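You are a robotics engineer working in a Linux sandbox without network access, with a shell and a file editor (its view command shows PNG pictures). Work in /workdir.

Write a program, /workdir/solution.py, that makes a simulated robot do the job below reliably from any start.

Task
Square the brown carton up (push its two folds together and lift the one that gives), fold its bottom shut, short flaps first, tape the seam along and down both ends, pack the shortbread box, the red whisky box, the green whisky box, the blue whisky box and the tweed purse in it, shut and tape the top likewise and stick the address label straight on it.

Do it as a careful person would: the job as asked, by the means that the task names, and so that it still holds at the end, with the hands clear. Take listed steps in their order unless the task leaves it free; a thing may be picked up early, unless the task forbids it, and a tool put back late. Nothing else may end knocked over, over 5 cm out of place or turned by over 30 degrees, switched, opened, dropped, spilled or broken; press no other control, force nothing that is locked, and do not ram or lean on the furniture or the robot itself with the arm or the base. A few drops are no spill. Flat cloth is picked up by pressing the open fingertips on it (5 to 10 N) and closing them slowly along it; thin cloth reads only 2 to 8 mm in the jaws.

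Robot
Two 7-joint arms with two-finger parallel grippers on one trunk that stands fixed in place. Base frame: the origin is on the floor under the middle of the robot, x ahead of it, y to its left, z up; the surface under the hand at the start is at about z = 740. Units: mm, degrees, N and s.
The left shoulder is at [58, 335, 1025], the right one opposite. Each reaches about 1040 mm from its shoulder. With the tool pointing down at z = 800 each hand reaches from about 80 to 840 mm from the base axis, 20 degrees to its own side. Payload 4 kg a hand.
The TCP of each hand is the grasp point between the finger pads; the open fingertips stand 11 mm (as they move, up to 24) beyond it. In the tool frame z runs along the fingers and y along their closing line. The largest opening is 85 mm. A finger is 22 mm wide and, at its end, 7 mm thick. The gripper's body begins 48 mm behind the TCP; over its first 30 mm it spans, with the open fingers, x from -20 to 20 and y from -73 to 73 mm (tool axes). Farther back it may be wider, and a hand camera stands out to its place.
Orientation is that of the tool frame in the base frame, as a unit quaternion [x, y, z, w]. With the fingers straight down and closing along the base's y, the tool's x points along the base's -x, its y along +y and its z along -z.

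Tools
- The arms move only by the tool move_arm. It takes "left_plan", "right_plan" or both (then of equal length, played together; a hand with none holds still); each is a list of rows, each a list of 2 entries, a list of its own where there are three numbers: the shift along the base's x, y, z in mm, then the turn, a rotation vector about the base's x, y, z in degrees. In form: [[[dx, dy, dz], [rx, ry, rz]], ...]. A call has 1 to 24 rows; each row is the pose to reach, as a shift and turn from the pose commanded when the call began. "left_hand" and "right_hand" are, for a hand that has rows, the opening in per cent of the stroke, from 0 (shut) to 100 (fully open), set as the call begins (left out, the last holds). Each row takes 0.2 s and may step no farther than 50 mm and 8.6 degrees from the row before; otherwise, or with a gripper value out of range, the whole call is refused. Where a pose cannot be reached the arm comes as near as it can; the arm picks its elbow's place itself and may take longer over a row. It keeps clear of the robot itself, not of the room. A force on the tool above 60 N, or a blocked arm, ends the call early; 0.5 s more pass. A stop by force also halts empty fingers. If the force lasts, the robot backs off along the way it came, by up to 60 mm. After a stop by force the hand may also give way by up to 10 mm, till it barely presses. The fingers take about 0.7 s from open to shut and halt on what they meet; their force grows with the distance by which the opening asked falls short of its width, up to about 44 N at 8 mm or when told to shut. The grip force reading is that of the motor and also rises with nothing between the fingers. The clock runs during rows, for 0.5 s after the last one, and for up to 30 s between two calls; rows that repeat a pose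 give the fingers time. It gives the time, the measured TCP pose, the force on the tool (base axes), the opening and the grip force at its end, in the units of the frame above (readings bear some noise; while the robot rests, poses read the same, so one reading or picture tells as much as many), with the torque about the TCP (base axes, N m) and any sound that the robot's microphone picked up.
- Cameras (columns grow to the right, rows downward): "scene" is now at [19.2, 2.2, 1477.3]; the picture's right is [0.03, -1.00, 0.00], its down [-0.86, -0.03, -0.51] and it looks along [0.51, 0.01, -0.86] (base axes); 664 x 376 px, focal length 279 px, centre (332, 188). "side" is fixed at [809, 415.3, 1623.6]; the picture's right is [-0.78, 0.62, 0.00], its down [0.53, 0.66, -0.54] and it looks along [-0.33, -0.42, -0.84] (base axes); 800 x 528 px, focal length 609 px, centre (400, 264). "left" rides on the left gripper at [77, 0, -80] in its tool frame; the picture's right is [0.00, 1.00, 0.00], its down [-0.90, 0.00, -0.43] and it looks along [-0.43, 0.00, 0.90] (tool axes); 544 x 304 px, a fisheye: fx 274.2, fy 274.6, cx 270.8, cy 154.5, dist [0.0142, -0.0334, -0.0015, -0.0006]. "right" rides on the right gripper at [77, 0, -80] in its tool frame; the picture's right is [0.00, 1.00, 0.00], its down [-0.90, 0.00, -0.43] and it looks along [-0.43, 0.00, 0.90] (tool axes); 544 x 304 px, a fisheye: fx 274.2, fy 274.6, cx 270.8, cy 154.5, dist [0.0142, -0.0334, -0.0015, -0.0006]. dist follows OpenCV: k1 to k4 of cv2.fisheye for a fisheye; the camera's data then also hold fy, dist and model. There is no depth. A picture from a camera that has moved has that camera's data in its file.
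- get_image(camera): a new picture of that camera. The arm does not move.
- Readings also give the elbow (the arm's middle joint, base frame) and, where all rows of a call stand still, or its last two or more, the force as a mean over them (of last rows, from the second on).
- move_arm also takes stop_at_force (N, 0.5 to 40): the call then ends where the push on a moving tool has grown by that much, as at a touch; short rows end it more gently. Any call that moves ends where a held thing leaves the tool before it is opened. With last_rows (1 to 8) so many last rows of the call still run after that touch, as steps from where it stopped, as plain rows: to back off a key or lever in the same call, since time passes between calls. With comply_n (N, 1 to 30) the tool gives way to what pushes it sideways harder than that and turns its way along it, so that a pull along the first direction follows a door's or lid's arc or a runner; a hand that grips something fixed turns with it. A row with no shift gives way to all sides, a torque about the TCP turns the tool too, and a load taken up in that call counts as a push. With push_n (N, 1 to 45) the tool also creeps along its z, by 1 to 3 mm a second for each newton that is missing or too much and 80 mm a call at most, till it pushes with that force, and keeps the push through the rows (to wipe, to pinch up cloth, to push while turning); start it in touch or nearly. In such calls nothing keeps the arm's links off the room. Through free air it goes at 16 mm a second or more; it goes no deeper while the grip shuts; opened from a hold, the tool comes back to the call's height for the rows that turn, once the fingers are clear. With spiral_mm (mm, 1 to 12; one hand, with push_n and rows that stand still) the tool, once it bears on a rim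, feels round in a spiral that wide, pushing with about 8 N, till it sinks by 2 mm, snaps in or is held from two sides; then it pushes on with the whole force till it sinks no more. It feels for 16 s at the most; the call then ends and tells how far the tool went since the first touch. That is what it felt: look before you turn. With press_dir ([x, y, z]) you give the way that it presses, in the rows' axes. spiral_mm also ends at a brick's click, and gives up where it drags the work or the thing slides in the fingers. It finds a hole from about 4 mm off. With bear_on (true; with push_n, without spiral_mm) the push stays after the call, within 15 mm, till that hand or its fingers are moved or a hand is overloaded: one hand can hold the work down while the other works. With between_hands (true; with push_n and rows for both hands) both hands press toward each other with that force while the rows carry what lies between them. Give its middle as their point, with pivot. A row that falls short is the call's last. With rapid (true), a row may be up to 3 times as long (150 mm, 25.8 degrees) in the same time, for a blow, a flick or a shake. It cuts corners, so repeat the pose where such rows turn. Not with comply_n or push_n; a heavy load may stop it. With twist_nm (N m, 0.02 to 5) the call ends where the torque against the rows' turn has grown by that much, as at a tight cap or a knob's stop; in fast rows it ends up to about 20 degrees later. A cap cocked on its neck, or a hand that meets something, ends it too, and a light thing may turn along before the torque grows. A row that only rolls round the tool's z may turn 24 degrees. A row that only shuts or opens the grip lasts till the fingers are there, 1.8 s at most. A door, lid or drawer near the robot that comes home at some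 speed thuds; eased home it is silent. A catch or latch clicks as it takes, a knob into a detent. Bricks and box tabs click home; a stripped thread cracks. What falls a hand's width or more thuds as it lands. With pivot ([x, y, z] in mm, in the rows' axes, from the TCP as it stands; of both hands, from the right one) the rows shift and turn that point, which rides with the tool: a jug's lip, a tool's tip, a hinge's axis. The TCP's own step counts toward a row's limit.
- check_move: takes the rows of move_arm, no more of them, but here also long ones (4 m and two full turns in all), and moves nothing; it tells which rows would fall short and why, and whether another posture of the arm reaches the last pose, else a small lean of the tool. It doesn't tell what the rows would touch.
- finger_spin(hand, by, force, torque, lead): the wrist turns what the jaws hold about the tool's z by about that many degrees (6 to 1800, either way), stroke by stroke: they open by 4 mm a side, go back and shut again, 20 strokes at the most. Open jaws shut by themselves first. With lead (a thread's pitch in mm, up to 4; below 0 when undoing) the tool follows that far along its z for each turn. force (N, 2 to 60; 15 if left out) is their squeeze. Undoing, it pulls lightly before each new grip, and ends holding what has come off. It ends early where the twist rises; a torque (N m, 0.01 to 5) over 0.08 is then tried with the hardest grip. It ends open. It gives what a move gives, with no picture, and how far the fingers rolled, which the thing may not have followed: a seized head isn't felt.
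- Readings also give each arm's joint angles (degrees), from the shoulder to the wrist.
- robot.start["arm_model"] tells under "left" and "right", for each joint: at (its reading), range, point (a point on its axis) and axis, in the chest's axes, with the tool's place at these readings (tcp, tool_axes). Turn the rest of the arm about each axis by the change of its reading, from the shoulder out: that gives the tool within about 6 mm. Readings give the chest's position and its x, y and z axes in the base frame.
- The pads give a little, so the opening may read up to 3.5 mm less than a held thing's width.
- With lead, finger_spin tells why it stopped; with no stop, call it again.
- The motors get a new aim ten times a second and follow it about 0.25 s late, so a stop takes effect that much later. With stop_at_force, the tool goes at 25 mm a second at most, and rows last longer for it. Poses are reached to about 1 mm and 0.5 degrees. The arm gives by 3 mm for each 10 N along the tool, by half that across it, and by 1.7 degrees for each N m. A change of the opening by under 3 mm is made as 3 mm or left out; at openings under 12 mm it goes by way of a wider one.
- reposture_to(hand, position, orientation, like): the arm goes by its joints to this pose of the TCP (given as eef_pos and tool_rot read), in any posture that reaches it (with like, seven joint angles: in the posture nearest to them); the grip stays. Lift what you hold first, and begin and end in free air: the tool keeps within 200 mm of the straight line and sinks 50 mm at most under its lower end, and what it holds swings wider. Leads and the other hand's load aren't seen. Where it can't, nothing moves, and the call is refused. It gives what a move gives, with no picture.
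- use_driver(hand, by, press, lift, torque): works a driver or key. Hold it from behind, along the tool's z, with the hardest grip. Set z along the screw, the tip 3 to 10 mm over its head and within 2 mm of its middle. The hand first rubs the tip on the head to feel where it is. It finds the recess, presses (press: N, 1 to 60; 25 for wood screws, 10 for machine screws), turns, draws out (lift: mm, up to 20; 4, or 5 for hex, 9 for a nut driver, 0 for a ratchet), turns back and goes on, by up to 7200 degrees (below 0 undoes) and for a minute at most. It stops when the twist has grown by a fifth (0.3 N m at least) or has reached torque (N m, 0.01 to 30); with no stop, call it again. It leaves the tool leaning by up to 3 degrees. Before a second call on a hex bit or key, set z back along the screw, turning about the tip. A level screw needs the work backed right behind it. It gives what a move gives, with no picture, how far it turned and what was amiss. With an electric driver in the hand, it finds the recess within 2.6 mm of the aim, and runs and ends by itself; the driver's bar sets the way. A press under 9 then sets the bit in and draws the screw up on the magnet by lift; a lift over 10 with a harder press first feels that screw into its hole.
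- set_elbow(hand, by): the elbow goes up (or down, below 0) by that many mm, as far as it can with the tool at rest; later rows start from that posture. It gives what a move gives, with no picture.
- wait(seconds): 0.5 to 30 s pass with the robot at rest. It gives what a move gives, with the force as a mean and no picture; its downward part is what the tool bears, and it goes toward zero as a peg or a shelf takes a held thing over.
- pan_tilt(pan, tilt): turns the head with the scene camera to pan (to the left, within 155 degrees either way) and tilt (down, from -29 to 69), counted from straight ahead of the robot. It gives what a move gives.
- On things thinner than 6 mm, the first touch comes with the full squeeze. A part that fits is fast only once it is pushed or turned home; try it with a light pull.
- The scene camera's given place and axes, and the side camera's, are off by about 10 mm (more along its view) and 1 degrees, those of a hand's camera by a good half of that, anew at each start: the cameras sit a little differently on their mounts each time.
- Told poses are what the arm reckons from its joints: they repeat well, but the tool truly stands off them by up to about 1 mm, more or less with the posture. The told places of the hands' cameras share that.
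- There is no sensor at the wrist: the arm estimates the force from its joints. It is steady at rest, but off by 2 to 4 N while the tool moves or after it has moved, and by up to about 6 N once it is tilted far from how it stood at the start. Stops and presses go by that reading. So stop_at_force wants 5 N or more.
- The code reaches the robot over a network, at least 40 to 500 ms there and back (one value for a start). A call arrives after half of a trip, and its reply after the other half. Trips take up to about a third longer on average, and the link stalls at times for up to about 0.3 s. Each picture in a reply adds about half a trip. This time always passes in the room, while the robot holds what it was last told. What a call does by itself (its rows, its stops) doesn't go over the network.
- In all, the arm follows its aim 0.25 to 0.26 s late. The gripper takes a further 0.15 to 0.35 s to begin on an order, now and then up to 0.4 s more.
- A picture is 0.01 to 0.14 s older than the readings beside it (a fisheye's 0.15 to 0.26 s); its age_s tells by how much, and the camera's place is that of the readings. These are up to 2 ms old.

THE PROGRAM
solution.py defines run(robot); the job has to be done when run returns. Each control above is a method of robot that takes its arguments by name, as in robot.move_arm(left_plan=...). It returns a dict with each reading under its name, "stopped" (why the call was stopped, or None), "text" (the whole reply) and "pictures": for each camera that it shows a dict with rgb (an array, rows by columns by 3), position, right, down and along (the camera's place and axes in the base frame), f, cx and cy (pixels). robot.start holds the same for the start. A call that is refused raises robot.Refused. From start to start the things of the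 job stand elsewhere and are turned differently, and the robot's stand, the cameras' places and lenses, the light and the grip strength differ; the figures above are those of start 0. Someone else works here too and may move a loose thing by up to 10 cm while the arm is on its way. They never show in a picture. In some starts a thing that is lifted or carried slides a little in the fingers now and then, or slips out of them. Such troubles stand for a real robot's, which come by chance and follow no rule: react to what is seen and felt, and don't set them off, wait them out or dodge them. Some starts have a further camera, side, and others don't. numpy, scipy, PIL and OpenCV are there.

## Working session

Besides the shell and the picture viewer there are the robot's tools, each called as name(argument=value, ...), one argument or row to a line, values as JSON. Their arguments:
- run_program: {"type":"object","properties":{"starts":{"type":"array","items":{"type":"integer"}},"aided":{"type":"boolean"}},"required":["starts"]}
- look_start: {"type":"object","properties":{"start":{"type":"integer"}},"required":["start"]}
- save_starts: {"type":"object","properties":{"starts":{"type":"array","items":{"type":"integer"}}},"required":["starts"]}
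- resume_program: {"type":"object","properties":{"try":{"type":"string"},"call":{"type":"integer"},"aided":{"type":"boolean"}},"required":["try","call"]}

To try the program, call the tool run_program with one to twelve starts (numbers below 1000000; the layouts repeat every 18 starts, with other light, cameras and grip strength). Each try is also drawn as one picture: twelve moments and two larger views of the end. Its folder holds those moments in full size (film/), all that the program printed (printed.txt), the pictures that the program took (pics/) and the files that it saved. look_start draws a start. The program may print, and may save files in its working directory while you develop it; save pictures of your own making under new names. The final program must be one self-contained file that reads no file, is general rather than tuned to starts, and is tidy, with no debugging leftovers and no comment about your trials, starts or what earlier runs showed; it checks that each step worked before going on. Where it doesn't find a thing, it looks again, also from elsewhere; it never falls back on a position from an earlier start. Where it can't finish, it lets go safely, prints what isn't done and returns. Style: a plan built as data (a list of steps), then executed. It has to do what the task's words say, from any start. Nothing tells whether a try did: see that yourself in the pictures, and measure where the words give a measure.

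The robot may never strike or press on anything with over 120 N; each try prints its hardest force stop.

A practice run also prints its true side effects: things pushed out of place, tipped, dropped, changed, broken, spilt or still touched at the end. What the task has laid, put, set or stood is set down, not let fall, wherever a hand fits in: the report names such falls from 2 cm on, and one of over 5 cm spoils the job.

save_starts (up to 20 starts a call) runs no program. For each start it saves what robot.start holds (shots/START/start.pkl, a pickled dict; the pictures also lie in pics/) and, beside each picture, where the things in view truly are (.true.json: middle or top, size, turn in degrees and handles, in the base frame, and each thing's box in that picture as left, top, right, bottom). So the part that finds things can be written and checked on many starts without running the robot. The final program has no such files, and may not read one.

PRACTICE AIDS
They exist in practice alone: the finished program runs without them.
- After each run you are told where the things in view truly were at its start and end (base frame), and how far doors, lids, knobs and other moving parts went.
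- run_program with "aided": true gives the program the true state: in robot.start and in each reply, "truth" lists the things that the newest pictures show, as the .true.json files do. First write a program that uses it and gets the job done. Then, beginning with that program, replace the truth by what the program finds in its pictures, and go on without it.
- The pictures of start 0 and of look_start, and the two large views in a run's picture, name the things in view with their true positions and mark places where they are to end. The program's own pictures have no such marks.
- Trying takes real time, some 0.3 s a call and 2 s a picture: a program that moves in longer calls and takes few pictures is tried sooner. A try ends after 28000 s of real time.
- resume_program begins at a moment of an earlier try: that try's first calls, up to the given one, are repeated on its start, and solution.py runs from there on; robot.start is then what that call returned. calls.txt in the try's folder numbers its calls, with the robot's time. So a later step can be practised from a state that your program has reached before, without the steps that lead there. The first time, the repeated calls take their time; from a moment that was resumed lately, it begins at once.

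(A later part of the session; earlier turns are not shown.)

run_program(
  starts=[2,4,11,12,13,36,37,41,42,43,44,46],
  aided=true,
)

```text
start 2: the program ran to its end; ended at 445 s after 210 calls; force stops 0; side effects: none; picture: runs/069_start2/film.png
truly, at the start (base frame, mm): brown carton middle [503.0, 200.0, 742.0], turned -87.0 degrees; shortbread box middle [741.0, 212.0, 758.0], turned 91.0 degrees; brown carton inside top [458.0, 198.0, 818.0], turned -87.0 degrees; whisky box middle [379.0, 404.0, 758.0], turned -88.0 degrees; whisky box middle [448.0, 408.0, 758.0], turned -86.0 degrees; whisky box middle [706.0, 312.0, 758.0], turned 17.0 degrees; tweed purse middle [761.0, 431.0, 752.0], turned -17.0 degrees; address label middle [770.0, -147.0, 815.0], turned -87.0 degrees; red connector middle [457.0, 547.0, 748.0], turned -177.0 degrees; white connector middle [407.0, 545.0, 748.0], turned -177.0 degrees; blue connector middle [507.0, 550.0, 748.0], turned -177.0 degrees; brown carton back bottom flap middle [421.0, 46.0, 751.0], turned to 0.0 degrees (shut 90.0, open 0.0); yellow connector middle [359.0, 543.0, 748.0], turned -177.0 degrees; brown carton right bottom flap middle [427.0, 11.0, 744.0], turned to -0.0 degrees (shut 90.0, open 0.0); brown carton back wall middle [510.0, 51.0, 751.0], turned to 178.0 degrees (shut 90.0, open 0.0); brown carton right wall middle [512.0, 15.0, 744.0], turned to 2.0 degrees (shut 90.0, open 0.0)
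truly, at the end (base frame, mm): brown carton middle [381.0, 107.0, 866.0], turned -89.0 degrees; shortbread box middle [741.0, 212.0, 758.0], turned 91.0 degrees; brown carton inside top [458.0, 109.0, 911.0], turned -89.0 degrees; whisky box middle [379.0, 404.0, 758.0], turned -88.0 degrees; whisky box middle [449.0, 409.0, 758.0], turned -86.0 degrees; whisky box middle [706.0, 312.0, 758.0], turned 17.0 degrees; tweed purse middle [761.0, 431.0, 752.0], turned -17.0 degrees; address label middle [770.0, -147.0, 815.0], turned -87.0 degrees; brown carton left bottom flap middle [455.0, 180.0, 913.0], turned to 90.9 degrees (shut 90.0, open 0.0); brown carton left wall middle [456.0, 218.0, 866.0], turned to 88.2 degrees (shut 90.0, open 0.0); brown carton front bottom flap middle [381.0, 107.0, 955.0], turned to 0.0 degrees (shut 90.0, open 0.0); cask lid middle [453.0, -465.0, 757.0], turned 93.0 degrees; oak stave middle [568.0, -388.0, 815.0], turned 3.0 degrees; oak stave middle [570.0, -425.0, 815.0], turned 3.0 degrees; oak stave middle [566.0, -351.0, 815.0], turned 3.0 degrees; marked tap stave middle [571.0, -462.0, 815.0], turned 3.0 degrees
truly, parts that move: brown carton back bottom flap turns from 90 (shut) to 0 (open) degrees: 0 at the start, 0 to 0 on the way, 0 at the end; brown carton right bottom flap turns from 90 (shut) to 0 (open) degrees: -0 at the start, -0 to 150.2 on the way, 91.3 at the end; brown carton back wall turns from 90 (shut) to 0 (open) degrees: 178 at the start, 45 to 178 on the way, 91.8 at the end; brown carton right wall turns from 90 (shut) to 0 (open) degrees: 2 at the start, 2 to 135 on the way, 88.2 at the end; brown carton front bottom flap turns from 90 (shut) to 0 (open) degrees: 0 at the start, 0 to 0 on the way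, 0 at the end; brown carton front top flap turns from 90 (shut) to 0 (open) degrees: 0 at the start, 0 to 0.4 on the way, 0.4 at the end; brown carton left top flap turns from 90 (shut) to 0 (open) degrees: 0 at the start, 0 to 0 on the way, 0 at the end; brown carton back top flap turns from 90 (shut) to 0 (open) degrees: 0 at the start, 0 to 0 on the way, 0 at the end
FAILED crease

start 4: the program ran to its end; ended at 1293 s after 766 calls; force stops 0; side effects: none; picture: runs/069_start4/film.png
truly, at the start (base frame, mm): brown carton middle [480.0, 131.0, 742.0], turned 4.0 degrees; shortbread box middle [680.0, 500.0, 758.0], turned -70.0 degrees; brown carton inside top [483.0, 87.0, 818.0], turned 4.0 degrees; whisky box middle [317.0, 423.0, 758.0], turned -78.0 degrees; whisky box middle [405.0, 397.0, 758.0], turned -74.0 degrees; whisky box middle [504.0, 387.0, 758.0], turned -80.0 degrees; tweed purse middle [592.0, 363.0, 752.0], turned -105.0 degrees; address label middle [765.0, -155.0, 815.0], turned -64.0 degrees; brown carton left bottom flap middle [450.0, 44.0, 748.0], turned to 0.0 degrees (shut 90.0, open 0.0); blue connector middle [454.0, 547.0, 748.0], turned -176.0 degrees; brown carton left wall middle [445.0, 129.0, 748.0], turned to 2.0 degrees (shut 90.0, open 0.0); red connector middle [404.0, 544.0, 748.0], turned -176.0 degrees; brown carton front bottom flap middle [485.0, 43.0, 742.0], turned to 0.0 degrees (shut 90.0, open 0.0); white connector middle [354.0, 540.0, 748.0], turned -176.0 degrees; brown carton left top flap middle [439.0, 214.0, 748.0], turned to 0.0 degrees (shut 90.0, open 0.0); yellow connector middle [307.0, 537.0, 748.0], turned -176.0 degrees
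truly, at the end (base frame, mm): brown carton middle [538.0, 386.0, 792.0], turned -46.0 degrees; shortbread box middle [430.0, 387.0, 765.0], turned -135.0 degrees; brown carton inside top [482.0, 333.0, 748.0], turned -46.0 degrees; whisky box middle [473.0, 341.0, 761.0], turned -136.0 degrees; whisky box middle [513.0, 303.0, 765.0], turned -136.0 degrees; whisky box middle [460.0, 355.0, 799.0], turned -135.0 degrees; tweed purse middle [508.0, 311.0, 795.0], turned 44.0 degrees; address label middle [460.0, 305.0, 845.0], turned 43.0 degrees; brown carton left top flap middle [435.0, 385.0, 839.0], turned to 89.9 degrees (shut 90.0, open 0.0); brown carton back top flap middle [459.0, 301.0, 843.0], turned to 90.2 degrees (shut 90.0, open 0.0); brown carton left wall middle [407.0, 411.0, 792.0], turned to 87.5 degrees (shut 90.0, open 0.0); brown carton front top flap middle [510.0, 359.0, 843.0], turned to 90.2 degrees (shut 90.0, open 0.0); brown carton back wall middle [431.0, 275.0, 792.0], turned to 92.5 degrees (shut 90.0, open 0.0); oak stave middle [533.0, -389.0, 815.0], turned 4.0 degrees; oak stave middle [530.0, -352.0, 815.0], turned 4.0 degrees; oak stave middle [535.0, -426.0, 815.0], turned 4.0 degrees
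truly, parts that move: brown carton left bottom flap turns from 90 (shut) to 0 (open) degrees: 0 at the start, 0 to 146.4 on the way, 89.7 at the end; brown carton left wall turns from 90 (shut) to 0 (open) degrees: 2 at the start, 2 to 97 on the way, 87.5 at the end; brown carton front bottom flap turns from 90 (shut) to 0 (open) degrees: 0 at the start, 0 to 90.3 on the way, 90 at the end; brown carton left top flap turns from 90 (shut) to 0 (open) degrees: 0 at the start, 0 to 90 on the way, 89.9 at the end; brown carton front top flap turns from 90 (shut) to 0 (open) degrees: 0 at the start, -60.7 to 90.3 on the way, 90.2 at the end; brown carton back top flap turns from 90 (shut) to 0 (open) degrees: 0 at the start, -52.7 to 90.3 on the way, 90.2 at the end; brown carton right top flap turns from 90 (shut) to 0 (open) degrees: -0 at the start, -0.1 to 92.3 on the way, 89.9 at the end; brown carton back wall turns from 90 (shut) to 0 (open) degrees: 178 at the start, 45.2 to 178 on the way, 92.5 at the end

start 11: the program ran to its end; ended at 1708 s after 863 calls; force stops 0; side effects: none; picture: runs/069_start11/film.png
truly, at the start (base frame, mm): brown carton middle [479.0, 141.0, 742.0], turned -90.0 degrees; shortbread box middle [685.0, 18.0, 758.0], turned -166.0 degrees; brown carton inside top [435.0, 141.0, 818.0], turned -90.0 degrees; whisky box middle [340.0, 303.0, 758.0], turned -85.0 degrees; whisky box middle [424.0, 339.0, 758.0], turned -84.0 degrees; whisky box middle [491.0, 332.0, 758.0], turned -94.0 degrees; tweed purse middle [683.0, 195.0, 752.0], turned -112.0 degrees; address label middle [739.0, -281.0, 815.0], turned -70.0 degrees; brown carton back bottom flap middle [390.0, -9.0, 751.0], turned to 0.0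 degrees (shut 90.0, open 0.0); blue connector middle [487.0, 476.0, 748.0], turned -178.0 degrees; brown carton back wall middle [479.0, -9.0, 751.0], turned to 178.0 degrees (shut 90.0, open 0.0); red connector middle [437.0, 474.0, 748.0], turned -178.0 degrees; brown carton left top flap middle [564.0, 176.0, 748.0], turned to 0.0 degrees (shut 90.0, open 0.0); brown carton left wall middle [479.0, 176.0, 748.0], turned to 2.0 degrees (shut 90.0, open 0.0); white connector middle [387.0, 473.0, 748.0], turned -178.0 degrees; brown carton front bottom flap middle [390.0, 141.0, 742.0], turned to 0.0 degrees (shut 90.0, open 0.0)
truly, at the end (base frame, mm): brown carton middle [547.0, 334.0, 792.0], turned -46.0 degrees; shortbread box middle [439.0, 336.0, 765.0], turned 45.0 degrees; brown carton inside top [492.0, 281.0, 748.0], turned -46.0 degrees; whisky box middle [483.0, 289.0, 761.0], turned -136.0 degrees; whisky box middle [522.0, 250.0, 765.0], turned -136.0 degrees; whisky box middle [468.0, 302.0, 799.0], turned 45.0 degrees; tweed purse middle [516.0, 258.0, 795.0], turned 45.0 degrees; address label middle [469.0, 255.0, 845.0], turned 45.0 degrees; brown carton left top flap middle [444.0, 333.0, 839.0], turned to 89.8 degrees (shut 90.0, open 0.0); brown carton left wall middle [416.0, 359.0, 792.0], turned to 87.5 degrees (shut 90.0, open 0.0); brown carton back top flap middle [468.0, 249.0, 843.0], turned to 90.1 degrees (shut 90.0, open 0.0); brown carton front top flap middle [519.0, 308.0, 843.0], turned to 90.1 degrees (shut 90.0, open 0.0); oak stave middle [526.0, -389.0, 815.0], turned 2.0 degrees; oak stave middle [527.0, -426.0, 815.0], turned 2.0 degrees; oak stave middle [525.0, -352.0, 815.0], turned 2.0 degrees; oak stave middle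 [528.0, -463.0, 815.0], turned 2.0 degrees
truly, parts that move: brown carton back bottom flap turns from 90 (shut) to 0 (open) degrees: 0 at the start, -1.4 to 90.3 on the way, 90 at the end; brown carton back wall turns from 90 (shut) to 0 (open) degrees: 178 at the start, 45 to 178 on the way, 92.5 at the end; brown carton left top flap turns from 90 (shut) to 0 (open) degrees: 0 at the start, 0 to 94.9 on the way, 89.8 at the end; brown carton left wall turns from 90 (shut) to 0 (open) degrees: 2 at the start, 2 to 97.6 on the way, 87.5 at the end; brown carton front bottom flap turns from 90 (shut) to 0 (open) degrees: 0 at the start, 0 to 90.3 on the way, 90 at the end; brown carton left bottom flap turns from 90 (shut) to 0 (open) degrees: 0 at the start, 0 to 148.2 on the way, 89.7 at the end; brown carton back top flap turns from 90 (shut) to 0 (open) degrees: 0 at the start, -52.2 to 90.3 on the way, 90.1 at the end; brown carton right bottom flap turns from 90 (shut) to 0 (open) degrees: -0 at the start, -0 to 149.6 on the way, 89.9 at the end

start 12: the program ran to its end; ended at 1359 s after 759 calls; force stops 0; side effects: none; picture: runs/069_start12/film.png
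truly, at the start (base frame, mm): brown carton middle [452.0, -11.0, 742.0], turned -83.0 degrees; shortbread box middle [515.0, 255.0, 758.0], turned -69.0 degrees; brown carton inside top [408.0, -17.0, 818.0], turned -83.0 degrees; whisky box middle [348.0, 138.0, 758.0], turned 10.0 degrees; whisky box middle [335.0, 237.0, 758.0], turned -129.0 degrees; whisky box middle [660.0, 213.0, 758.0], turned 98.0 degrees; tweed purse middle [670.0, 10.0, 752.0], turned 10.0 degrees; address label middle [736.0, -338.0, 815.0], turned -116.0 degrees; brown carton back top flap middle [559.0, -149.0, 751.0], turned to 0.0 degrees (shut 90.0, open 0.0); brown carton back wall middle [471.0, -160.0, 751.0], turned to 178.0 degrees (shut 90.0, open 0.0); blue connector middle [421.0, 344.0, 748.0], turned -175.0 degrees; brown carton front top flap middle [540.0, -1.0, 742.0], turned to 0.0 degrees (shut 90.0, open 0.0); brown carton back bottom flap middle [382.0, -171.0, 751.0], turned to 0.0 degrees (shut 90.0, open 0.0); brown carton left top flap middle [532.0, 34.0, 748.0], turned to 0.0 degrees (shut 90.0, open 0.0); brown carton left wall middle [448.0, 23.0, 748.0], turned to 2.0 degrees (shut 90.0, open 0.0); red connector middle [371.0, 340.0, 748.0], turned -175.0 degrees
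truly, at the end (base frame, mm): brown carton middle [534.0, 200.0, 792.0], turned -47.0 degrees; shortbread box middle [428.0, 204.0, 765.0], turned -137.0 degrees; brown carton inside top [478.0, 147.0, 748.0], turned -47.0 degrees; whisky box middle [469.0, 156.0, 761.0], turned -136.0 degrees; whisky box middle [504.0, 118.0, 765.0], turned 43.0 degrees; whisky box middle [456.0, 171.0, 799.0], turned 43.0 degrees; tweed purse middle [497.0, 128.0, 794.0], turned -134.0 degrees; address label middle [454.0, 120.0, 845.0], turned 43.0 degrees; oak stave middle [503.0, -481.0, 815.0], turned 5.0 degrees; brown carton left top flap middle [431.0, 199.0, 839.0], turned to 89.9 degrees (shut 90.0, open 0.0); white connector middle [321.0, 336.0, 748.0], turned -175.0 degrees; red connector middle [371.0, 340.0, 748.0], turned -175.0 degrees; oak stave middle [506.0, -517.0, 815.0], turned 5.0 degrees; yellow connector middle [273.0, 332.0, 748.0], turned -175.0 degrees; brown carton left wall middle [403.0, 226.0, 792.0], turned to 87.4 degrees (shut 90.0, open 0.0); blue connector middle [421.0, 344.0, 748.0], turned -175.0 degrees
truly, parts that move: brown carton back top flap turns from 90 (shut) to 0 (open) degrees: 0 at the start, -62 to 90.3 on the way, 90.2 at the end; brown carton back wall turns from 90 (shut) to 0 (open) degrees: 178 at the start, 45 to 178 on the way, 92.6 at the end; brown carton front top flap turns from 90 (shut) to 0 (open) degrees: 0 at the start, -52.1 to 90.3 on the way, 90.2 at the end; brown carton back bottom flap turns from 90 (shut) to 0 (open) degrees: 0 at the start, -0.2 to 90.3 on the way, 90 at the end; brown carton left top flap turns from 90 (shut) to 0 (open) degrees: 0 at the start, 0 to 95.3 on the way, 89.9 at the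 end; brown carton left wall turns from 90 (shut) to 0 (open) degrees: 2 at the start, 2 to 96.9 on the way, 87.4 at the end; brown carton front bottom flap turns from 90 (shut) to 0 (open) degrees: 0 at the start, 0 to 90.3 on the way, 90 at the end; brown carton left bottom flap turns from 90 (shut) to 0 (open) degrees: 0 at the start, 0 to 148.9 on the way, 89.7 at the end

start 13: the program ran to its end; ended at 875 s after 489 calls; force stops 0; side effects: none; picture: runs/069_start13/film.png
truly, at the start (base frame, mm): brown carton middle [441.0, 85.0, 742.0], turned -87.0 degrees; shortbread box middle [562.0, 400.0, 758.0], turned -172.0 degrees; brown carton inside top [397.0, 83.0, 818.0], turned -87.0 degrees; whisky box middle [318.0, 290.0, 758.0], turned -88.0 degrees; whisky box middle [388.0, 293.0, 758.0], turned -86.0 degrees; whisky box middle [622.0, 166.0, 758.0], turned -57.0 degrees; tweed purse middle [494.0, 293.0, 752.0], turned -140.0 degrees; address label middle [708.0, -263.0, 815.0], turned -87.0 degrees; brown carton back top flap middle [537.0, -61.0, 751.0], turned to 0.0 degrees (shut 90.0, open 0.0); brown carton back wall middle [448.0, -65.0, 751.0], turned to 178.0 degrees (shut 90.0, open 0.0); blue connector middle [447.0, 435.0, 748.0], turned -177.0 degrees; red tape gun middle [486.0, -253.0, 769.0], turned 3.0 degrees; red connector middle [397.0, 432.0, 748.0], turned -177.0 degrees; white connector middle [347.0, 430.0, 748.0], turned -177.0 degrees; brown carton back bottom flap middle [360.0, -69.0, 751.0], turned to 0.0 degrees (shut 90.0, open 0.0); brown carton front top flap middle [530.0, 89.0, 742.0], turned to 0.0 degrees (shut 90.0, open 0.0)
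truly, at the end (base frame, mm): brown carton middle [403.0, 88.0, 792.0], turned -1.0 degrees; shortbread box middle [369.0, 11.0, 765.0], turned 89.0 degrees; brown carton inside top [402.0, 12.0, 748.0], turned -1.0 degrees; whisky box middle [430.0, 11.0, 764.0], turned -90.0 degrees; whisky box middle [442.0, 13.0, 802.0], turned -91.0 degrees; whisky box middle [629.0, 172.0, 758.0], turned -65.0 degrees; tweed purse middle [488.0, 284.0, 752.0], turned -138.0 degrees; address label middle [708.0, -263.0, 815.0], turned -87.0 degrees; oak stave middle [500.0, -392.0, 815.0], turned 3.0 degrees; oak stave middle [501.0, -429.0, 815.0], turned 3.0 degrees; oak stave middle [503.0, -466.0, 815.0], turned 3.0 degrees; white connector middle [347.0, 430.0, 748.0], turned -177.0 degrees; yellow connector middle [299.0, 428.0, 748.0], turned -177.0 degrees; oak stave middle [505.0, -503.0, 815.0], turned 3.0 degrees; small hoop middle [384.0, -433.0, 747.0], turned 93.0 degrees; red connector middle [397.0, 432.0, 748.0], turned -177.0 degrees
truly, parts that move: brown carton back top flap turns from 90 (shut) to 0 (open) degrees: 0 at the start, -54.8 to 1.2 on the way, -29.4 at the end; brown carton back wall turns from 90 (shut) to 0 (open) degrees: 178 at the start, 45 to 178 on the way, 92.5 at the end; brown carton back bottom flap turns from 90 (shut) to 0 (open) degrees: 0 at the start, -0.1 to 90.3 on the way, 90.2 at the end; brown carton front top flap turns from 90 (shut) to 0 (open) degrees: 0 at the start, -57 to 1.5 on the way, -30.7 at the end; brown carton front bottom flap turns from 90 (shut) to 0 (open) degrees: 0 at the start, 0 to 90.3 on the way, 90.2 at the end; brown carton left bottom flap turns from 90 (shut) to 0 (open) degrees: 0 at the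 start, 0 to 148.4 on the way, 89.9 at the end; brown carton left wall turns from 90 (shut) to 0 (open) degrees: 2 at the start, 2 to 97.2 on the way, 87.5 at the end; brown carton right bottom flap turns from 90 (shut) to 0 (open) degrees: -0 at the start, -0 to 149.3 on the way, 89.9 at the end
FAILED pack3

start 36: the program ran to its end; ended at 1249 s after 722 calls; force stops 0; side effects: none; picture: runs/069_start36/film.png
truly, at the start (base frame, mm): brown carton middle [483.0, -17.0, 742.0], turned -86.0 degrees; shortbread box middle [566.0, 215.0, 758.0], turned -105.0 degrees; brown carton inside top [439.0, -21.0, 818.0], turned -86.0 degrees; whisky box middle [333.0, 197.0, 758.0], turned 94.0 degrees; whisky box middle [403.0, 183.0, 758.0], turned -85.0 degrees; whisky box middle [678.0, 57.0, 758.0], turned -149.0 degrees; tweed purse middle [722.0, 212.0, 752.0], turned 54.0 degrees; address label middle [710.0, -386.0, 815.0], turned -101.0 degrees; brown carton back wall middle [495.0, -167.0, 751.0], turned to 178.0 degrees (shut 90.0, open 0.0); brown carton back top flap middle [583.0, -160.0, 751.0], turned to 0.0 degrees (shut 90.0, open 0.0); blue connector middle [495.0, 341.0, 748.0], turned 176.0 degrees; red connector middle [445.0, 344.0, 748.0], turned 176.0 degrees; brown carton back bottom flap middle [406.0, -173.0, 751.0], turned to 0.0 degrees (shut 90.0, open 0.0); brown carton front top flap middle [572.0, -10.0, 742.0], turned to 0.0 degrees (shut 90.0, open 0.0); white connector middle [395.0, 347.0, 748.0], turned 176.0 degrees; brown carton left wall middle [481.0, 18.0, 748.0], turned to 2.0 degrees (shut 90.0, open 0.0)
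truly, at the end (base frame, mm): brown carton middle [566.0, 195.0, 792.0], turned -47.0 degrees; shortbread box middle [459.0, 200.0, 765.0], turned 42.0 degrees; brown carton inside top [510.0, 143.0, 748.0], turned -47.0 degrees; whisky box middle [503.0, 152.0, 761.0], turned 43.0 degrees; whisky box middle [539.0, 112.0, 765.0], turned -137.0 degrees; whisky box middle [489.0, 166.0, 799.0], turned 43.0 degrees; tweed purse middle [531.0, 115.0, 795.0], turned -136.0 degrees; address label middle [487.0, 116.0, 845.0], turned 43.0 degrees; oak stave middle [458.0, -487.0, 815.0], turned -4.0 degrees; oak stave middle [455.0, -524.0, 815.0], turned -4.0 degrees; oak stave middle [453.0, -561.0, 815.0], turned -4.0 degrees; yellow connector middle [348.0, 350.0, 748.0], turned 176.0 degrees; oak stave middle [522.0, -491.0, 815.0], turned -4.0 degrees; white connector middle [395.0, 347.0, 748.0], turned 176.0 degrees; brown carton left top flap middle [463.0, 195.0, 839.0], turned to 89.8 degrees (shut 90.0, open 0.0); oak stave middle [519.0, -528.0, 815.0], turned -4.0 degrees
truly, parts that move: brown carton back wall turns from 90 (shut) to 0 (open) degrees: 178 at the start, 45.8 to 178 on the way, 92.5 at the end; brown carton back top flap turns from 90 (shut) to 0 (open) degrees: 0 at the start, -49.4 to 90.3 on the way, 90.2 at the end; brown carton back bottom flap turns from 90 (shut) to 0 (open) degrees: 0 at the start, -1 to 90.3 on the way, 90 at the end; brown carton front top flap turns from 90 (shut) to 0 (open) degrees: 0 at the start, -62.5 to 90.3 on the way, 90.2 at the end; brown carton left wall turns from 90 (shut) to 0 (open) degrees: 2 at the start, 2 to 96.9 on the way, 87.5 at the end; brown carton left top flap turns from 90 (shut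) to 0 (open) degrees: 0 at the start, 0 to 97.1 on the way, 89.8 at the end; brown carton front bottom flap turns from 90 (shut) to 0 (open) degrees: 0 at the start, 0 to 90.3 on the way, 90 at the end; brown carton left bottom flap turns from 90 (shut) to 0 (open) degrees: 0 at the start, 0 to 146.4 on the way, 89.7 at the end

start 37: the program ran to its end; ended at 1380 s after 811 calls; force stops 0; side effects: none; picture: runs/069_start37/film.png
truly, at the start (base frame, mm): brown carton middle [442.0, 50.0, 742.0], turned -95.0 degrees; shortbread box middle [674.0, 105.0, 758.0], turned 13.0 degrees; brown carton inside top [397.0, 54.0, 818.0], turned -95.0 degrees; whisky box middle [348.0, 270.0, 758.0], turned -96.0 degrees; whisky box middle [417.0, 263.0, 758.0], turned -94.0 degrees; whisky box middle [487.0, 257.0, 758.0], turned -97.0 degrees; tweed purse middle [627.0, 5.0, 752.0], turned -96.0 degrees; address label middle [657.0, -332.0, 815.0], turned -95.0 degrees; brown carton back top flap middle [516.0, -108.0, 751.0], turned to 0.0 degrees (shut 90.0, open 0.0); brown carton back wall middle [428.0, -99.0, 751.0], turned to 178.0 degrees (shut 90.0, open 0.0); blue connector middle [496.0, 396.0, 748.0], turned 175.0 degrees; brown carton front top flap middle [530.0, 42.0, 742.0], turned to 0.0 degrees (shut 90.0, open 0.0); red connector middle [446.0, 400.0, 748.0], turned 175.0 degrees; brown carton left top flap middle [529.0, 77.0, 748.0], turned to 0.0 degrees (shut 90.0, open 0.0); red tape gun middle [438.0, -291.0, 769.0], turned -5.0 degrees; brown carton back bottom flap middle [339.0, -91.0, 751.0], turned to 0.0 degrees (shut 90.0, open 0.0)
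truly, at the end (base frame, mm): brown carton middle [571.0, 249.0, 792.0], turned -47.0 degrees; shortbread box middle [465.0, 253.0, 765.0], turned -138.0 degrees; brown carton inside top [515.0, 197.0, 748.0], turned -47.0 degrees; whisky box middle [507.0, 206.0, 761.0], turned 43.0 degrees; whisky box middle [545.0, 165.0, 765.0], turned 43.0 degrees; whisky box middle [493.0, 219.0, 799.0], turned 42.0 degrees; tweed purse middle [538.0, 171.0, 795.0], turned 44.0 degrees; address label middle [492.0, 170.0, 845.0], turned 42.0 degrees; oak stave middle [433.0, -431.0, 815.0], turned -5.0 degrees; oak stave middle [429.0, -468.0, 815.0], turned -5.0 degrees; oak stave middle [426.0, -504.0, 815.0], turned -5.0 degrees; brown carton left top flap middle [468.0, 249.0, 839.0], turned to 89.8 degrees (shut 90.0, open 0.0); oak stave middle [422.0, -541.0, 815.0], turned -5.0 degrees; oak stave middle [496.0, -437.0, 815.0], turned -5.0 degrees; oak stave middle [493.0, -474.0, 815.0], turned -5.0 degrees; oak stave middle [489.0, -510.0, 815.0], turned -5.0 degrees
truly, parts that move: brown carton back top flap turns from 90 (shut) to 0 (open) degrees: 0 at the start, -61.9 to 90.3 on the way, 90.2 at the end; brown carton back wall turns from 90 (shut) to 0 (open) degrees: 178 at the start, 45.6 to 178 on the way, 92.5 at the end; brown carton front top flap turns from 90 (shut) to 0 (open) degrees: 0 at the start, -51.7 to 90.3 on the way, 90.1 at the end; brown carton left top flap turns from 90 (shut) to 0 (open) degrees: 0 at the start, 0 to 92.8 on the way, 89.8 at the end; brown carton back bottom flap turns from 90 (shut) to 0 (open) degrees: 0 at the start, 0 to 90.3 on the way, 90 at the end; brown carton left wall turns from 90 (shut) to 0 (open) degrees: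 2 at the start, 2 to 96.9 on the way, 87.5 at the end; brown carton right bottom flap turns from 90 (shut) to 0 (open) degrees: -0 at the start, -0 to 148.6 on the way, 89.9 at the end; brown carton front bottom flap turns from 90 (shut) to 0 (open) degrees: 0 at the start, 0 to 90.3 on the way, 90 at the end

start 41: the program ran to its end; ended at 1257 s after 734 calls; force stops 0; side effects: none; picture: runs/069_start41/film.png
truly, at the start (base frame, mm): brown carton middle [451.0, 76.0, 742.0], turned -94.0 degrees; shortbread box middle [559.0, 239.0, 758.0], turned -25.0 degrees; brown carton inside top [407.0, 79.0, 818.0], turned -94.0 degrees; whisky box middle [352.0, 294.0, 758.0], turned -94.0 degrees; whisky box middle [422.0, 289.0, 758.0], turned -92.0 degrees; whisky box middle [638.0, 70.0, 758.0], turned -131.0 degrees; tweed purse middle [674.0, 221.0, 752.0], turned -114.0 degrees; address label middle [675.0, -301.0, 815.0], turned -94.0 degrees; brown carton back bottom flap middle [352.0, -67.0, 751.0], turned to 0.0 degrees (shut 90.0, open 0.0); brown carton back wall middle [441.0, -74.0, 751.0], turned to 178.0 degrees (shut 90.0, open 0.0); blue connector middle [498.0, 423.0, 748.0], turned 176.0 degrees; red connector middle [448.0, 426.0, 748.0], turned 176.0 degrees; brown carton right wall middle [438.0, -109.0, 744.0], turned to 2.0 degrees (shut 90.0, open 0.0); white connector middle [398.0, 430.0, 748.0], turned 176.0 degrees; brown carton front bottom flap middle [363.0, 82.0, 742.0], turned to 0.0 degrees (shut 90.0, open 0.0); brown carton left bottom flap middle [369.0, 117.0, 748.0], turned to 0.0 degrees (shut 90.0, open 0.0)
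truly, at the end (base frame, mm): shortbread box middle [459.0, 280.0, 765.0], turned -137.0 degrees; brown carton inside top [511.0, 224.0, 748.0], turned -47.0 degrees; whisky box middle [503.0, 234.0, 761.0], turned 44.0 degrees; whisky box middle [537.0, 194.0, 765.0], turned 44.0 degrees; whisky box middle [488.0, 247.0, 799.0], turned 43.0 degrees; tweed purse middle [529.0, 204.0, 794.0], turned 45.0 degrees; address label middle [489.0, 198.0, 845.0], turned 44.0 degrees; oak stave middle [453.0, -405.0, 815.0], turned -4.0 degrees; oak stave middle [451.0, -442.0, 815.0], turned -4.0 degrees; brown carton left top flap middle [464.0, 276.0, 839.0], turned to 89.8 degrees (shut 90.0, open 0.0); oak stave middle [448.0, -479.0, 815.0], turned -4.0 degrees; oak stave middle [446.0, -516.0, 815.0], turned -4.0 degrees; brown carton left wall middle [436.0, 303.0, 792.0], turned to 87.5 degrees (shut 90.0, open 0.0); oak stave middle [517.0, -409.0, 815.0], turned -4.0 degrees; oak stave middle [443.0, -552.0, 815.0], turned -4.0 degrees; oak stave middle [515.0, -446.0, 815.0], turned -4.0 degrees
truly, parts that move: brown carton back bottom flap turns from 90 (shut) to 0 (open) degrees: 0 at the start, 0 to 90.3 on the way, 90 at the end; brown carton back wall turns from 90 (shut) to 0 (open) degrees: 178 at the start, 45 to 178 on the way, 92.5 at the end; brown carton right wall turns from 90 (shut) to 0 (open) degrees: 2 at the start, 2 to 135 on the way, 87.5 at the end; brown carton front bottom flap turns from 90 (shut) to 0 (open) degrees: 0 at the start, 0 to 90.3 on the way, 90 at the end; brown carton left bottom flap turns from 90 (shut) to 0 (open) degrees: 0 at the start, 0 to 148.7 on the way, 89.7 at the end; brown carton back top flap turns from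 90 (shut) to 0 (open) degrees: 0 at the start, -62.9 to 90.3 on the way, 90.2 at the end; brown carton right top flap turns from 90 (shut) to 0 (open) degrees: -0 at the start, -0 to 90.7 on the way, 89.8 at the end; brown carton right bottom flap turns from 90 (shut) to 0 (open) degrees: -0 at the start, -0 to 149 on the way, 89.9 at the end

start 42: the program ran to its end; ended at 1276 s after 721 calls; force stops 0; side effects: none; picture: runs/069_start42/film.png
truly, at the start (base frame, mm): brown carton middle [448.0, 8.0, 742.0], turned -90.0 degrees; shortbread box middle [636.0, 251.0, 758.0], turned 98.0 degrees; brown carton inside top [404.0, 8.0, 818.0], turned -90.0 degrees; whisky box middle [360.0, 249.0, 758.0], turned 66.0 degrees; whisky box middle [452.0, 199.0, 758.0], turned -78.0 degrees; whisky box middle [534.0, 253.0, 758.0], turned -87.0 degrees; tweed purse middle [789.0, 277.0, 752.0], turned 38.0 degrees; address label middle [749.0, -342.0, 815.0], turned -99.0 degrees; blue connector middle [519.0, 361.0, 748.0], turned -180.0 degrees; red connector middle [469.0, 361.0, 748.0], turned -180.0 degrees; white connector middle [419.0, 361.0, 748.0], turned -180.0 degrees; yellow connector middle [371.0, 361.0, 748.0], turned -180.0 degrees; brown carton back wall middle [447.0, -142.0, 751.0], turned to 178.0 degrees (shut 90.0, open 0.0); brown carton back top flap middle [536.0, -143.0, 751.0], turned to 0.0 degrees (shut 90.0, open 0.0); brown carton left wall middle [448.0, 43.0, 748.0], turned to 2.0 degrees (shut 90.0, open 0.0); brown carton back bottom flap middle [359.0, -142.0, 751.0], turned to 0.0 degrees (shut 90.0, open 0.0)
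truly, at the end (base frame, mm): brown carton middle [417.0, 80.0, 792.0], turned 20.0 degrees; address label middle [749.0, -342.0, 815.0], turned -99.0 degrees; yellow connector middle [371.0, 361.0, 748.0], turned -180.0 degrees; oak stave middle [534.0, -468.0, 815.0], turned 0.0 degrees; white connector middle [419.0, 361.0, 748.0], turned -180.0 degrees; oak stave middle [534.0, -505.0, 815.0], turned 0.0 degrees; small hoop middle [417.0, -503.0, 747.0], turned 90.0 degrees; red connector middle [469.0, 361.0, 748.0], turned -180.0 degrees; oak stave middle [535.0, -542.0, 815.0], turned 0.0 degrees; oak stave middle [535.0, -579.0, 815.0], turned 0.0 degrees; blue connector middle [519.0, 361.0, 748.0], turned -180.0 degrees; oak stave middle [598.0, -468.0, 815.0], turned 0.0 degrees; oak stave middle [598.0, -505.0, 815.0], turned 0.0 degrees; oak stave middle [535.0, -616.0, 815.0], turned 0.0 degrees; oak stave middle [599.0, -542.0, 815.0], turned 0.0 degrees; marked tap stave middle [535.0, -653.0, 815.0], turned 0.0 degrees
truly, parts that move: brown carton back wall turns from 90 (shut) to 0 (open) degrees: 178 at the start, 46.5 to 178 on the way, 92.6 at the end; brown carton back top flap turns from 90 (shut) to 0 (open) degrees: 0 at the start, -53.9 to 90.3 on the way, 90.3 at the end; brown carton left wall turns from 90 (shut) to 0 (open) degrees: 2 at the start, 2 to 96.8 on the way, 87.4 at the end; brown carton back bottom flap turns from 90 (shut) to 0 (open) degrees: 0 at the start, 0 to 90.3 on the way, 90 at the end; brown carton right wall turns from 90 (shut) to 0 (open) degrees: 2 at the start, 2 to 133.5 on the way, 87.4 at the end; brown carton front top flap turns from 90 (shut) to 0 (open) degrees: 0 at the start, -58.6 to 90.3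 on the way, 90.3 at the end; brown carton right top flap turns from 90 (shut) to 0 (open) degrees: -0 at the start, -0 to 90 on the way, 90 at the end; brown carton right bottom flap turns from 90 (shut) to 0 (open) degrees: -0 at the start, -0 to 148.8 on the way, 89.7 at the end
FAILED tape2

start 43: the program ran to its end; ended at 1294 s after 697 calls; force stops 0; side effects: none; picture: runs/069_start43/film.png
truly, at the start (base frame, mm): brown carton middle [506.0, -77.0, 742.0], turned -122.0 degrees; shortbread box middle [630.0, 142.0, 758.0], turned -91.0 degrees; brown carton inside top [468.0, -54.0, 818.0], turned -122.0 degrees; whisky box middle [406.0, 213.0, 758.0], turned -94.0 degrees; whisky box middle [519.0, 160.0, 758.0], turned -128.0 degrees; whisky box middle [711.0, 135.0, 758.0], turned 67.0 degrees; tweed purse middle [738.0, -56.0, 752.0], turned -144.0 degrees; address label middle [778.0, -406.0, 815.0], turned -106.0 degrees; red connector middle [504.0, 308.0, 748.0], turned 175.0 degrees; brown carton back wall middle [427.0, -205.0, 751.0], turned to 178.0 degrees (shut 90.0, open 0.0); white connector middle [454.0, 313.0, 748.0], turned 175.0 degrees; blue connector middle [554.0, 303.0, 748.0], turned 175.0 degrees; brown carton back bottom flap middle [352.0, -158.0, 751.0], turned to 0.0 degrees (shut 90.0, open 0.0); brown carton right wall middle [409.0, -235.0, 744.0], turned to 2.0 degrees (shut 90.0, open 0.0); yellow connector middle [407.0, 317.0, 748.0], turned 175.0 degrees; brown carton back top flap middle [503.0, -252.0, 751.0], turned to 0.0 degrees (shut 90.0, open 0.0)
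truly, at the end (base frame, mm): brown carton middle [483.0, 79.0, 792.0], turned 7.0 degrees; tweed purse middle [518.0, 4.0, 794.0], turned -82.0 degrees; address label middle [778.0, -406.0, 815.0], turned -106.0 degrees; oak stave middle [492.0, -523.0, 815.0], turned -5.0 degrees; oak stave middle [489.0, -560.0, 815.0], turned -5.0 degrees; yellow connector middle [407.0, 317.0, 748.0], turned 175.0 degrees; white connector middle [454.0, 313.0, 748.0], turned 175.0 degrees; oak stave middle [486.0, -597.0, 815.0], turned -5.0 degrees; small hoop middle [373.0, -548.0, 747.0], turned 85.0 degrees; oak stave middle [556.0, -529.0, 815.0], turned -5.0 degrees; oak stave middle [553.0, -566.0, 815.0], turned -5.0 degrees; red connector middle [504.0, 308.0, 748.0], turned 175.0 degrees; oak stave middle [482.0, -633.0, 815.0], turned -5.0 degrees; oak stave middle [549.0, -602.0, 815.0], turned -5.0 degrees; oak stave middle [479.0, -670.0, 815.0], turned -5.0 degrees; blue connector middle [554.0, 303.0, 748.0], turned 175.0 degrees
truly, parts that move: brown carton back wall turns from 90 (shut) to 0 (open) degrees: 178 at the start, 46.1 to 178 on the way, 90.8 at the end; brown carton back bottom flap turns from 90 (shut) to 0 (open) degrees: 0 at the start, 0 to 90.4 on the way, 90 at the end; brown carton right wall turns from 90 (shut) to 0 (open) degrees: 2 at the start, 2 to 133.9 on the way, 89.2 at the end; brown carton back top flap turns from 90 (shut) to 0 (open) degrees: 0 at the start, -63.5 to 90.3 on the way, 51.7 at the end; brown carton right bottom flap turns from 90 (shut) to 0 (open) degrees: -0 at the start, -0 to 149.3 on the way, 89.7 at the end; brown carton right top flap turns from 90 (shut) to 0 (open) degrees: -0 at the start, -0 to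 90 on the way, 87.7 at the end; brown carton front bottom flap turns from 90 (shut) to 0 (open) degrees: 0 at the start, 0 to 90.4 on the way, 90 at the end; brown carton left bottom flap turns from 90 (shut) to 0 (open) degrees: 0 at the start, 0 to 150 on the way, 89.7 at the end
FAILED tape2

start 44: the program ran to its end; ended at 1521 s after 731 calls; force stops 0; side effects: none; picture: runs/069_start44/film.png
truly, at the start (base frame, mm): brown carton middle [507.0, 77.0, 742.0], turned -111.0 degrees; shortbread box middle [706.0, -25.0, 758.0], turned -172.0 degrees; brown carton inside top [465.0, 93.0, 818.0], turned -111.0 degrees; whisky box middle [372.0, 222.0, 758.0], turned 84.0 degrees; whisky box middle [474.0, 318.0, 758.0], turned -120.0 degrees; whisky box middle [642.0, 304.0, 758.0], turned -123.0 degrees; tweed purse middle [772.0, 371.0, 752.0], turned 23.0 degrees; address label middle [796.0, -270.0, 815.0], turned -91.0 degrees; brown carton back top flap middle [536.0, -94.0, 751.0], turned to 0.0 degrees (shut 90.0, open 0.0); red connector middle [529.0, 457.0, 748.0], turned 174.0 degrees; blue connector middle [578.0, 452.0, 748.0], turned 174.0 degrees; brown carton back wall middle [453.0, -63.0, 751.0], turned to 178.0 degrees (shut 90.0, open 0.0); red tape gun middle [557.0, -229.0, 769.0], turned -8.0 degrees; white connector middle [479.0, 462.0, 748.0], turned 174.0 degrees; yellow connector middle [431.0, 467.0, 748.0], turned 174.0 degrees; brown carton front top flap middle [590.0, 46.0, 742.0], turned to 0.0 degrees (shut 90.0, open 0.0)
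truly, at the end (base frame, mm): brown carton middle [573.0, 302.0, 792.0], turned -46.0 degrees; shortbread box middle [465.0, 304.0, 765.0], turned -136.0 degrees; brown carton inside top [518.0, 249.0, 748.0], turned -46.0 degrees; whisky box middle [508.0, 256.0, 761.0], turned -136.0 degrees; whisky box middle [544.0, 218.0, 765.0], turned 44.0 degrees; whisky box middle [495.0, 272.0, 799.0], turned 45.0 degrees; tweed purse middle [532.0, 228.0, 794.0], turned -137.0 degrees; address label middle [496.0, 223.0, 845.0], turned 44.0 degrees; brown carton left top flap middle [470.0, 301.0, 839.0], turned to 89.8 degrees (shut 90.0, open 0.0); brown carton left wall middle [443.0, 327.0, 792.0], turned to 87.5 degrees (shut 90.0, open 0.0); oak stave middle [502.0, -411.0, 815.0], turned -6.0 degrees; oak stave middle [498.0, -448.0, 815.0], turned -6.0 degrees; oak stave middle [506.0, -374.0, 815.0], turned -6.0 degrees; oak stave middle [495.0, -484.0, 815.0], turned -6.0 degrees; oak stave middle [491.0, -521.0, 815.0], turned -6.0 degrees; small hoop middle [386.0, -397.0, 747.0], turned 84.0 degrees
truly, parts that move: brown carton back top flap turns from 90 (shut) to 0 (open) degrees: 0 at the start, -61.4 to 90.3 on the way, 90.1 at the end; brown carton back wall turns from 90 (shut) to 0 (open) degrees: 178 at the start, 45 to 178 on the way, 92.5 at the end; brown carton front top flap turns from 90 (shut) to 0 (open) degrees: 0 at the start, -47.7 to 90.3 on the way, 90.1 at the end; brown carton back bottom flap turns from 90 (shut) to 0 (open) degrees: 0 at the start, 0 to 90.3 on the way, 90 at the end; brown carton left top flap turns from 90 (shut) to 0 (open) degrees: 0 at the start, 0 to 96 on the way, 89.8 at the end; brown carton right bottom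 flap turns from 90 (shut) to 0 (open) degrees: -0 at the start, -0 to 149.1 on the way, 89.7 at the end; brown carton right wall turns from 90 (shut) to 0 (open) degrees: 2 at the start, 2 to 135 on the way, 87.5 at the end; brown carton front bottom flap turns from 90 (shut) to 0 (open) degrees: 0 at the start, -0.1 to 90.3 on the way, 90 at the end

start 46: the program ran to its end; ended at 1387 s after 756 calls; force stops 0; side effects: none; picture: runs/069_start46/film.png
truly, at the start (base frame, mm): brown carton middle [389.0, 147.0, 742.0], turned -91.0 degrees; shortbread box middle [490.0, 382.0, 758.0], turned 77.0 degrees; brown carton inside top [344.0, 148.0, 818.0], turned -91.0 degrees; whisky box middle [327.0, 381.0, 758.0], turned -165.0 degrees; whisky box middle [626.0, 224.0, 758.0], turned 68.0 degrees; whisky box middle [419.0, 356.0, 758.0], turned -93.0 degrees; tweed purse middle [648.0, 407.0, 752.0], turned 45.0 degrees; address label middle [631.0, -218.0, 815.0], turned -91.0 degrees; brown carton back wall middle [385.0, -3.0, 751.0], turned to 178.0 degrees (shut 90.0, open 0.0); brown carton back bottom flap middle [297.0, -1.0, 751.0], turned to 0.0 degrees (shut 90.0, open 0.0); brown carton back top flap middle [474.0, -5.0, 751.0], turned to 0.0 degrees (shut 90.0, open 0.0); red tape gun middle [410.0, -193.0, 769.0], turned -1.0 degrees; brown carton front bottom flap middle [300.0, 149.0, 742.0], turned to 0.0 degrees (shut 90.0, open 0.0); brown carton left wall middle [389.0, 182.0, 748.0], turned to 2.0 degrees (shut 90.0, open 0.0); brown carton front top flap middle [477.0, 145.0, 742.0], turned to 0.0 degrees (shut 90.0, open 0.0); brown carton left bottom flap middle [304.0, 184.0, 748.0], turned to 0.0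 degrees (shut 90.0, open 0.0)
truly, at the end (base frame, mm): brown carton middle [508.0, 332.0, 792.0], turned -47.0 degrees; shortbread box middle [399.0, 334.0, 765.0], turned -137.0 degrees; brown carton inside top [452.0, 280.0, 748.0], turned -47.0 degrees; whisky box middle [443.0, 287.0, 761.0], turned 43.0 degrees; whisky box middle [480.0, 247.0, 765.0], turned 43.0 degrees; whisky box middle [430.0, 302.0, 799.0], turned 43.0 degrees; tweed purse middle [473.0, 254.0, 795.0], turned -138.0 degrees; address label middle [428.0, 253.0, 845.0], turned 43.0 degrees; brown carton left top flap middle [405.0, 332.0, 839.0], turned to 89.9 degrees (shut 90.0, open 0.0); oak stave middle [413.0, -407.0, 815.0], turned -1.0 degrees; oak stave middle [414.0, -370.0, 815.0], turned -1.0 degrees; oak stave middle [412.0, -444.0, 815.0], turned -1.0 degrees; oak stave middle [415.0, -333.0, 815.0], turned -1.0 degrees; oak stave middle [412.0, -481.0, 815.0], turned -1.0 degrees; brown carton left wall middle [378.0, 359.0, 792.0], turned to 87.5 degrees (shut 90.0, open 0.0); brown carton front top flap middle [480.0, 306.0, 843.0], turned to 90.2 degrees (shut 90.0, open 0.0)
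truly, parts that move: brown carton back wall turns from 90 (shut) to 0 (open) degrees: 178 at the start, 45 to 178 on the way, 92.5 at the end; brown carton back bottom flap turns from 90 (shut) to 0 (open) degrees: 0 at the start, -0.3 to 90.3 on the way, 90 at the end; brown carton back top flap turns from 90 (shut) to 0 (open) degrees: 0 at the start, -52.6 to 90.3 on the way, 90.2 at the end; brown carton front bottom flap turns from 90 (shut) to 0 (open) degrees: 0 at the start, 0 to 90.3 on the way, 90 at the end; brown carton left wall turns from 90 (shut) to 0 (open) degrees: 2 at the start, 2 to 96.8 on the way, 87.5 at the end; brown carton front top flap turns from 90 (shut) to 0 (open) degrees: 0 at the start, -61.3 to 90.3 on the way, 90.2 at the end; brown carton left bottom flap turns from 90 (shut) to 0 (open) degrees: 0 at the start, 0 to 148.8 on the way, 89.7 at the end; brown carton left top flap turns from 90 (shut) to 0 (open) degrees: 0 at the start, 0 to 92.3 on the way, 89.9 at the end
```

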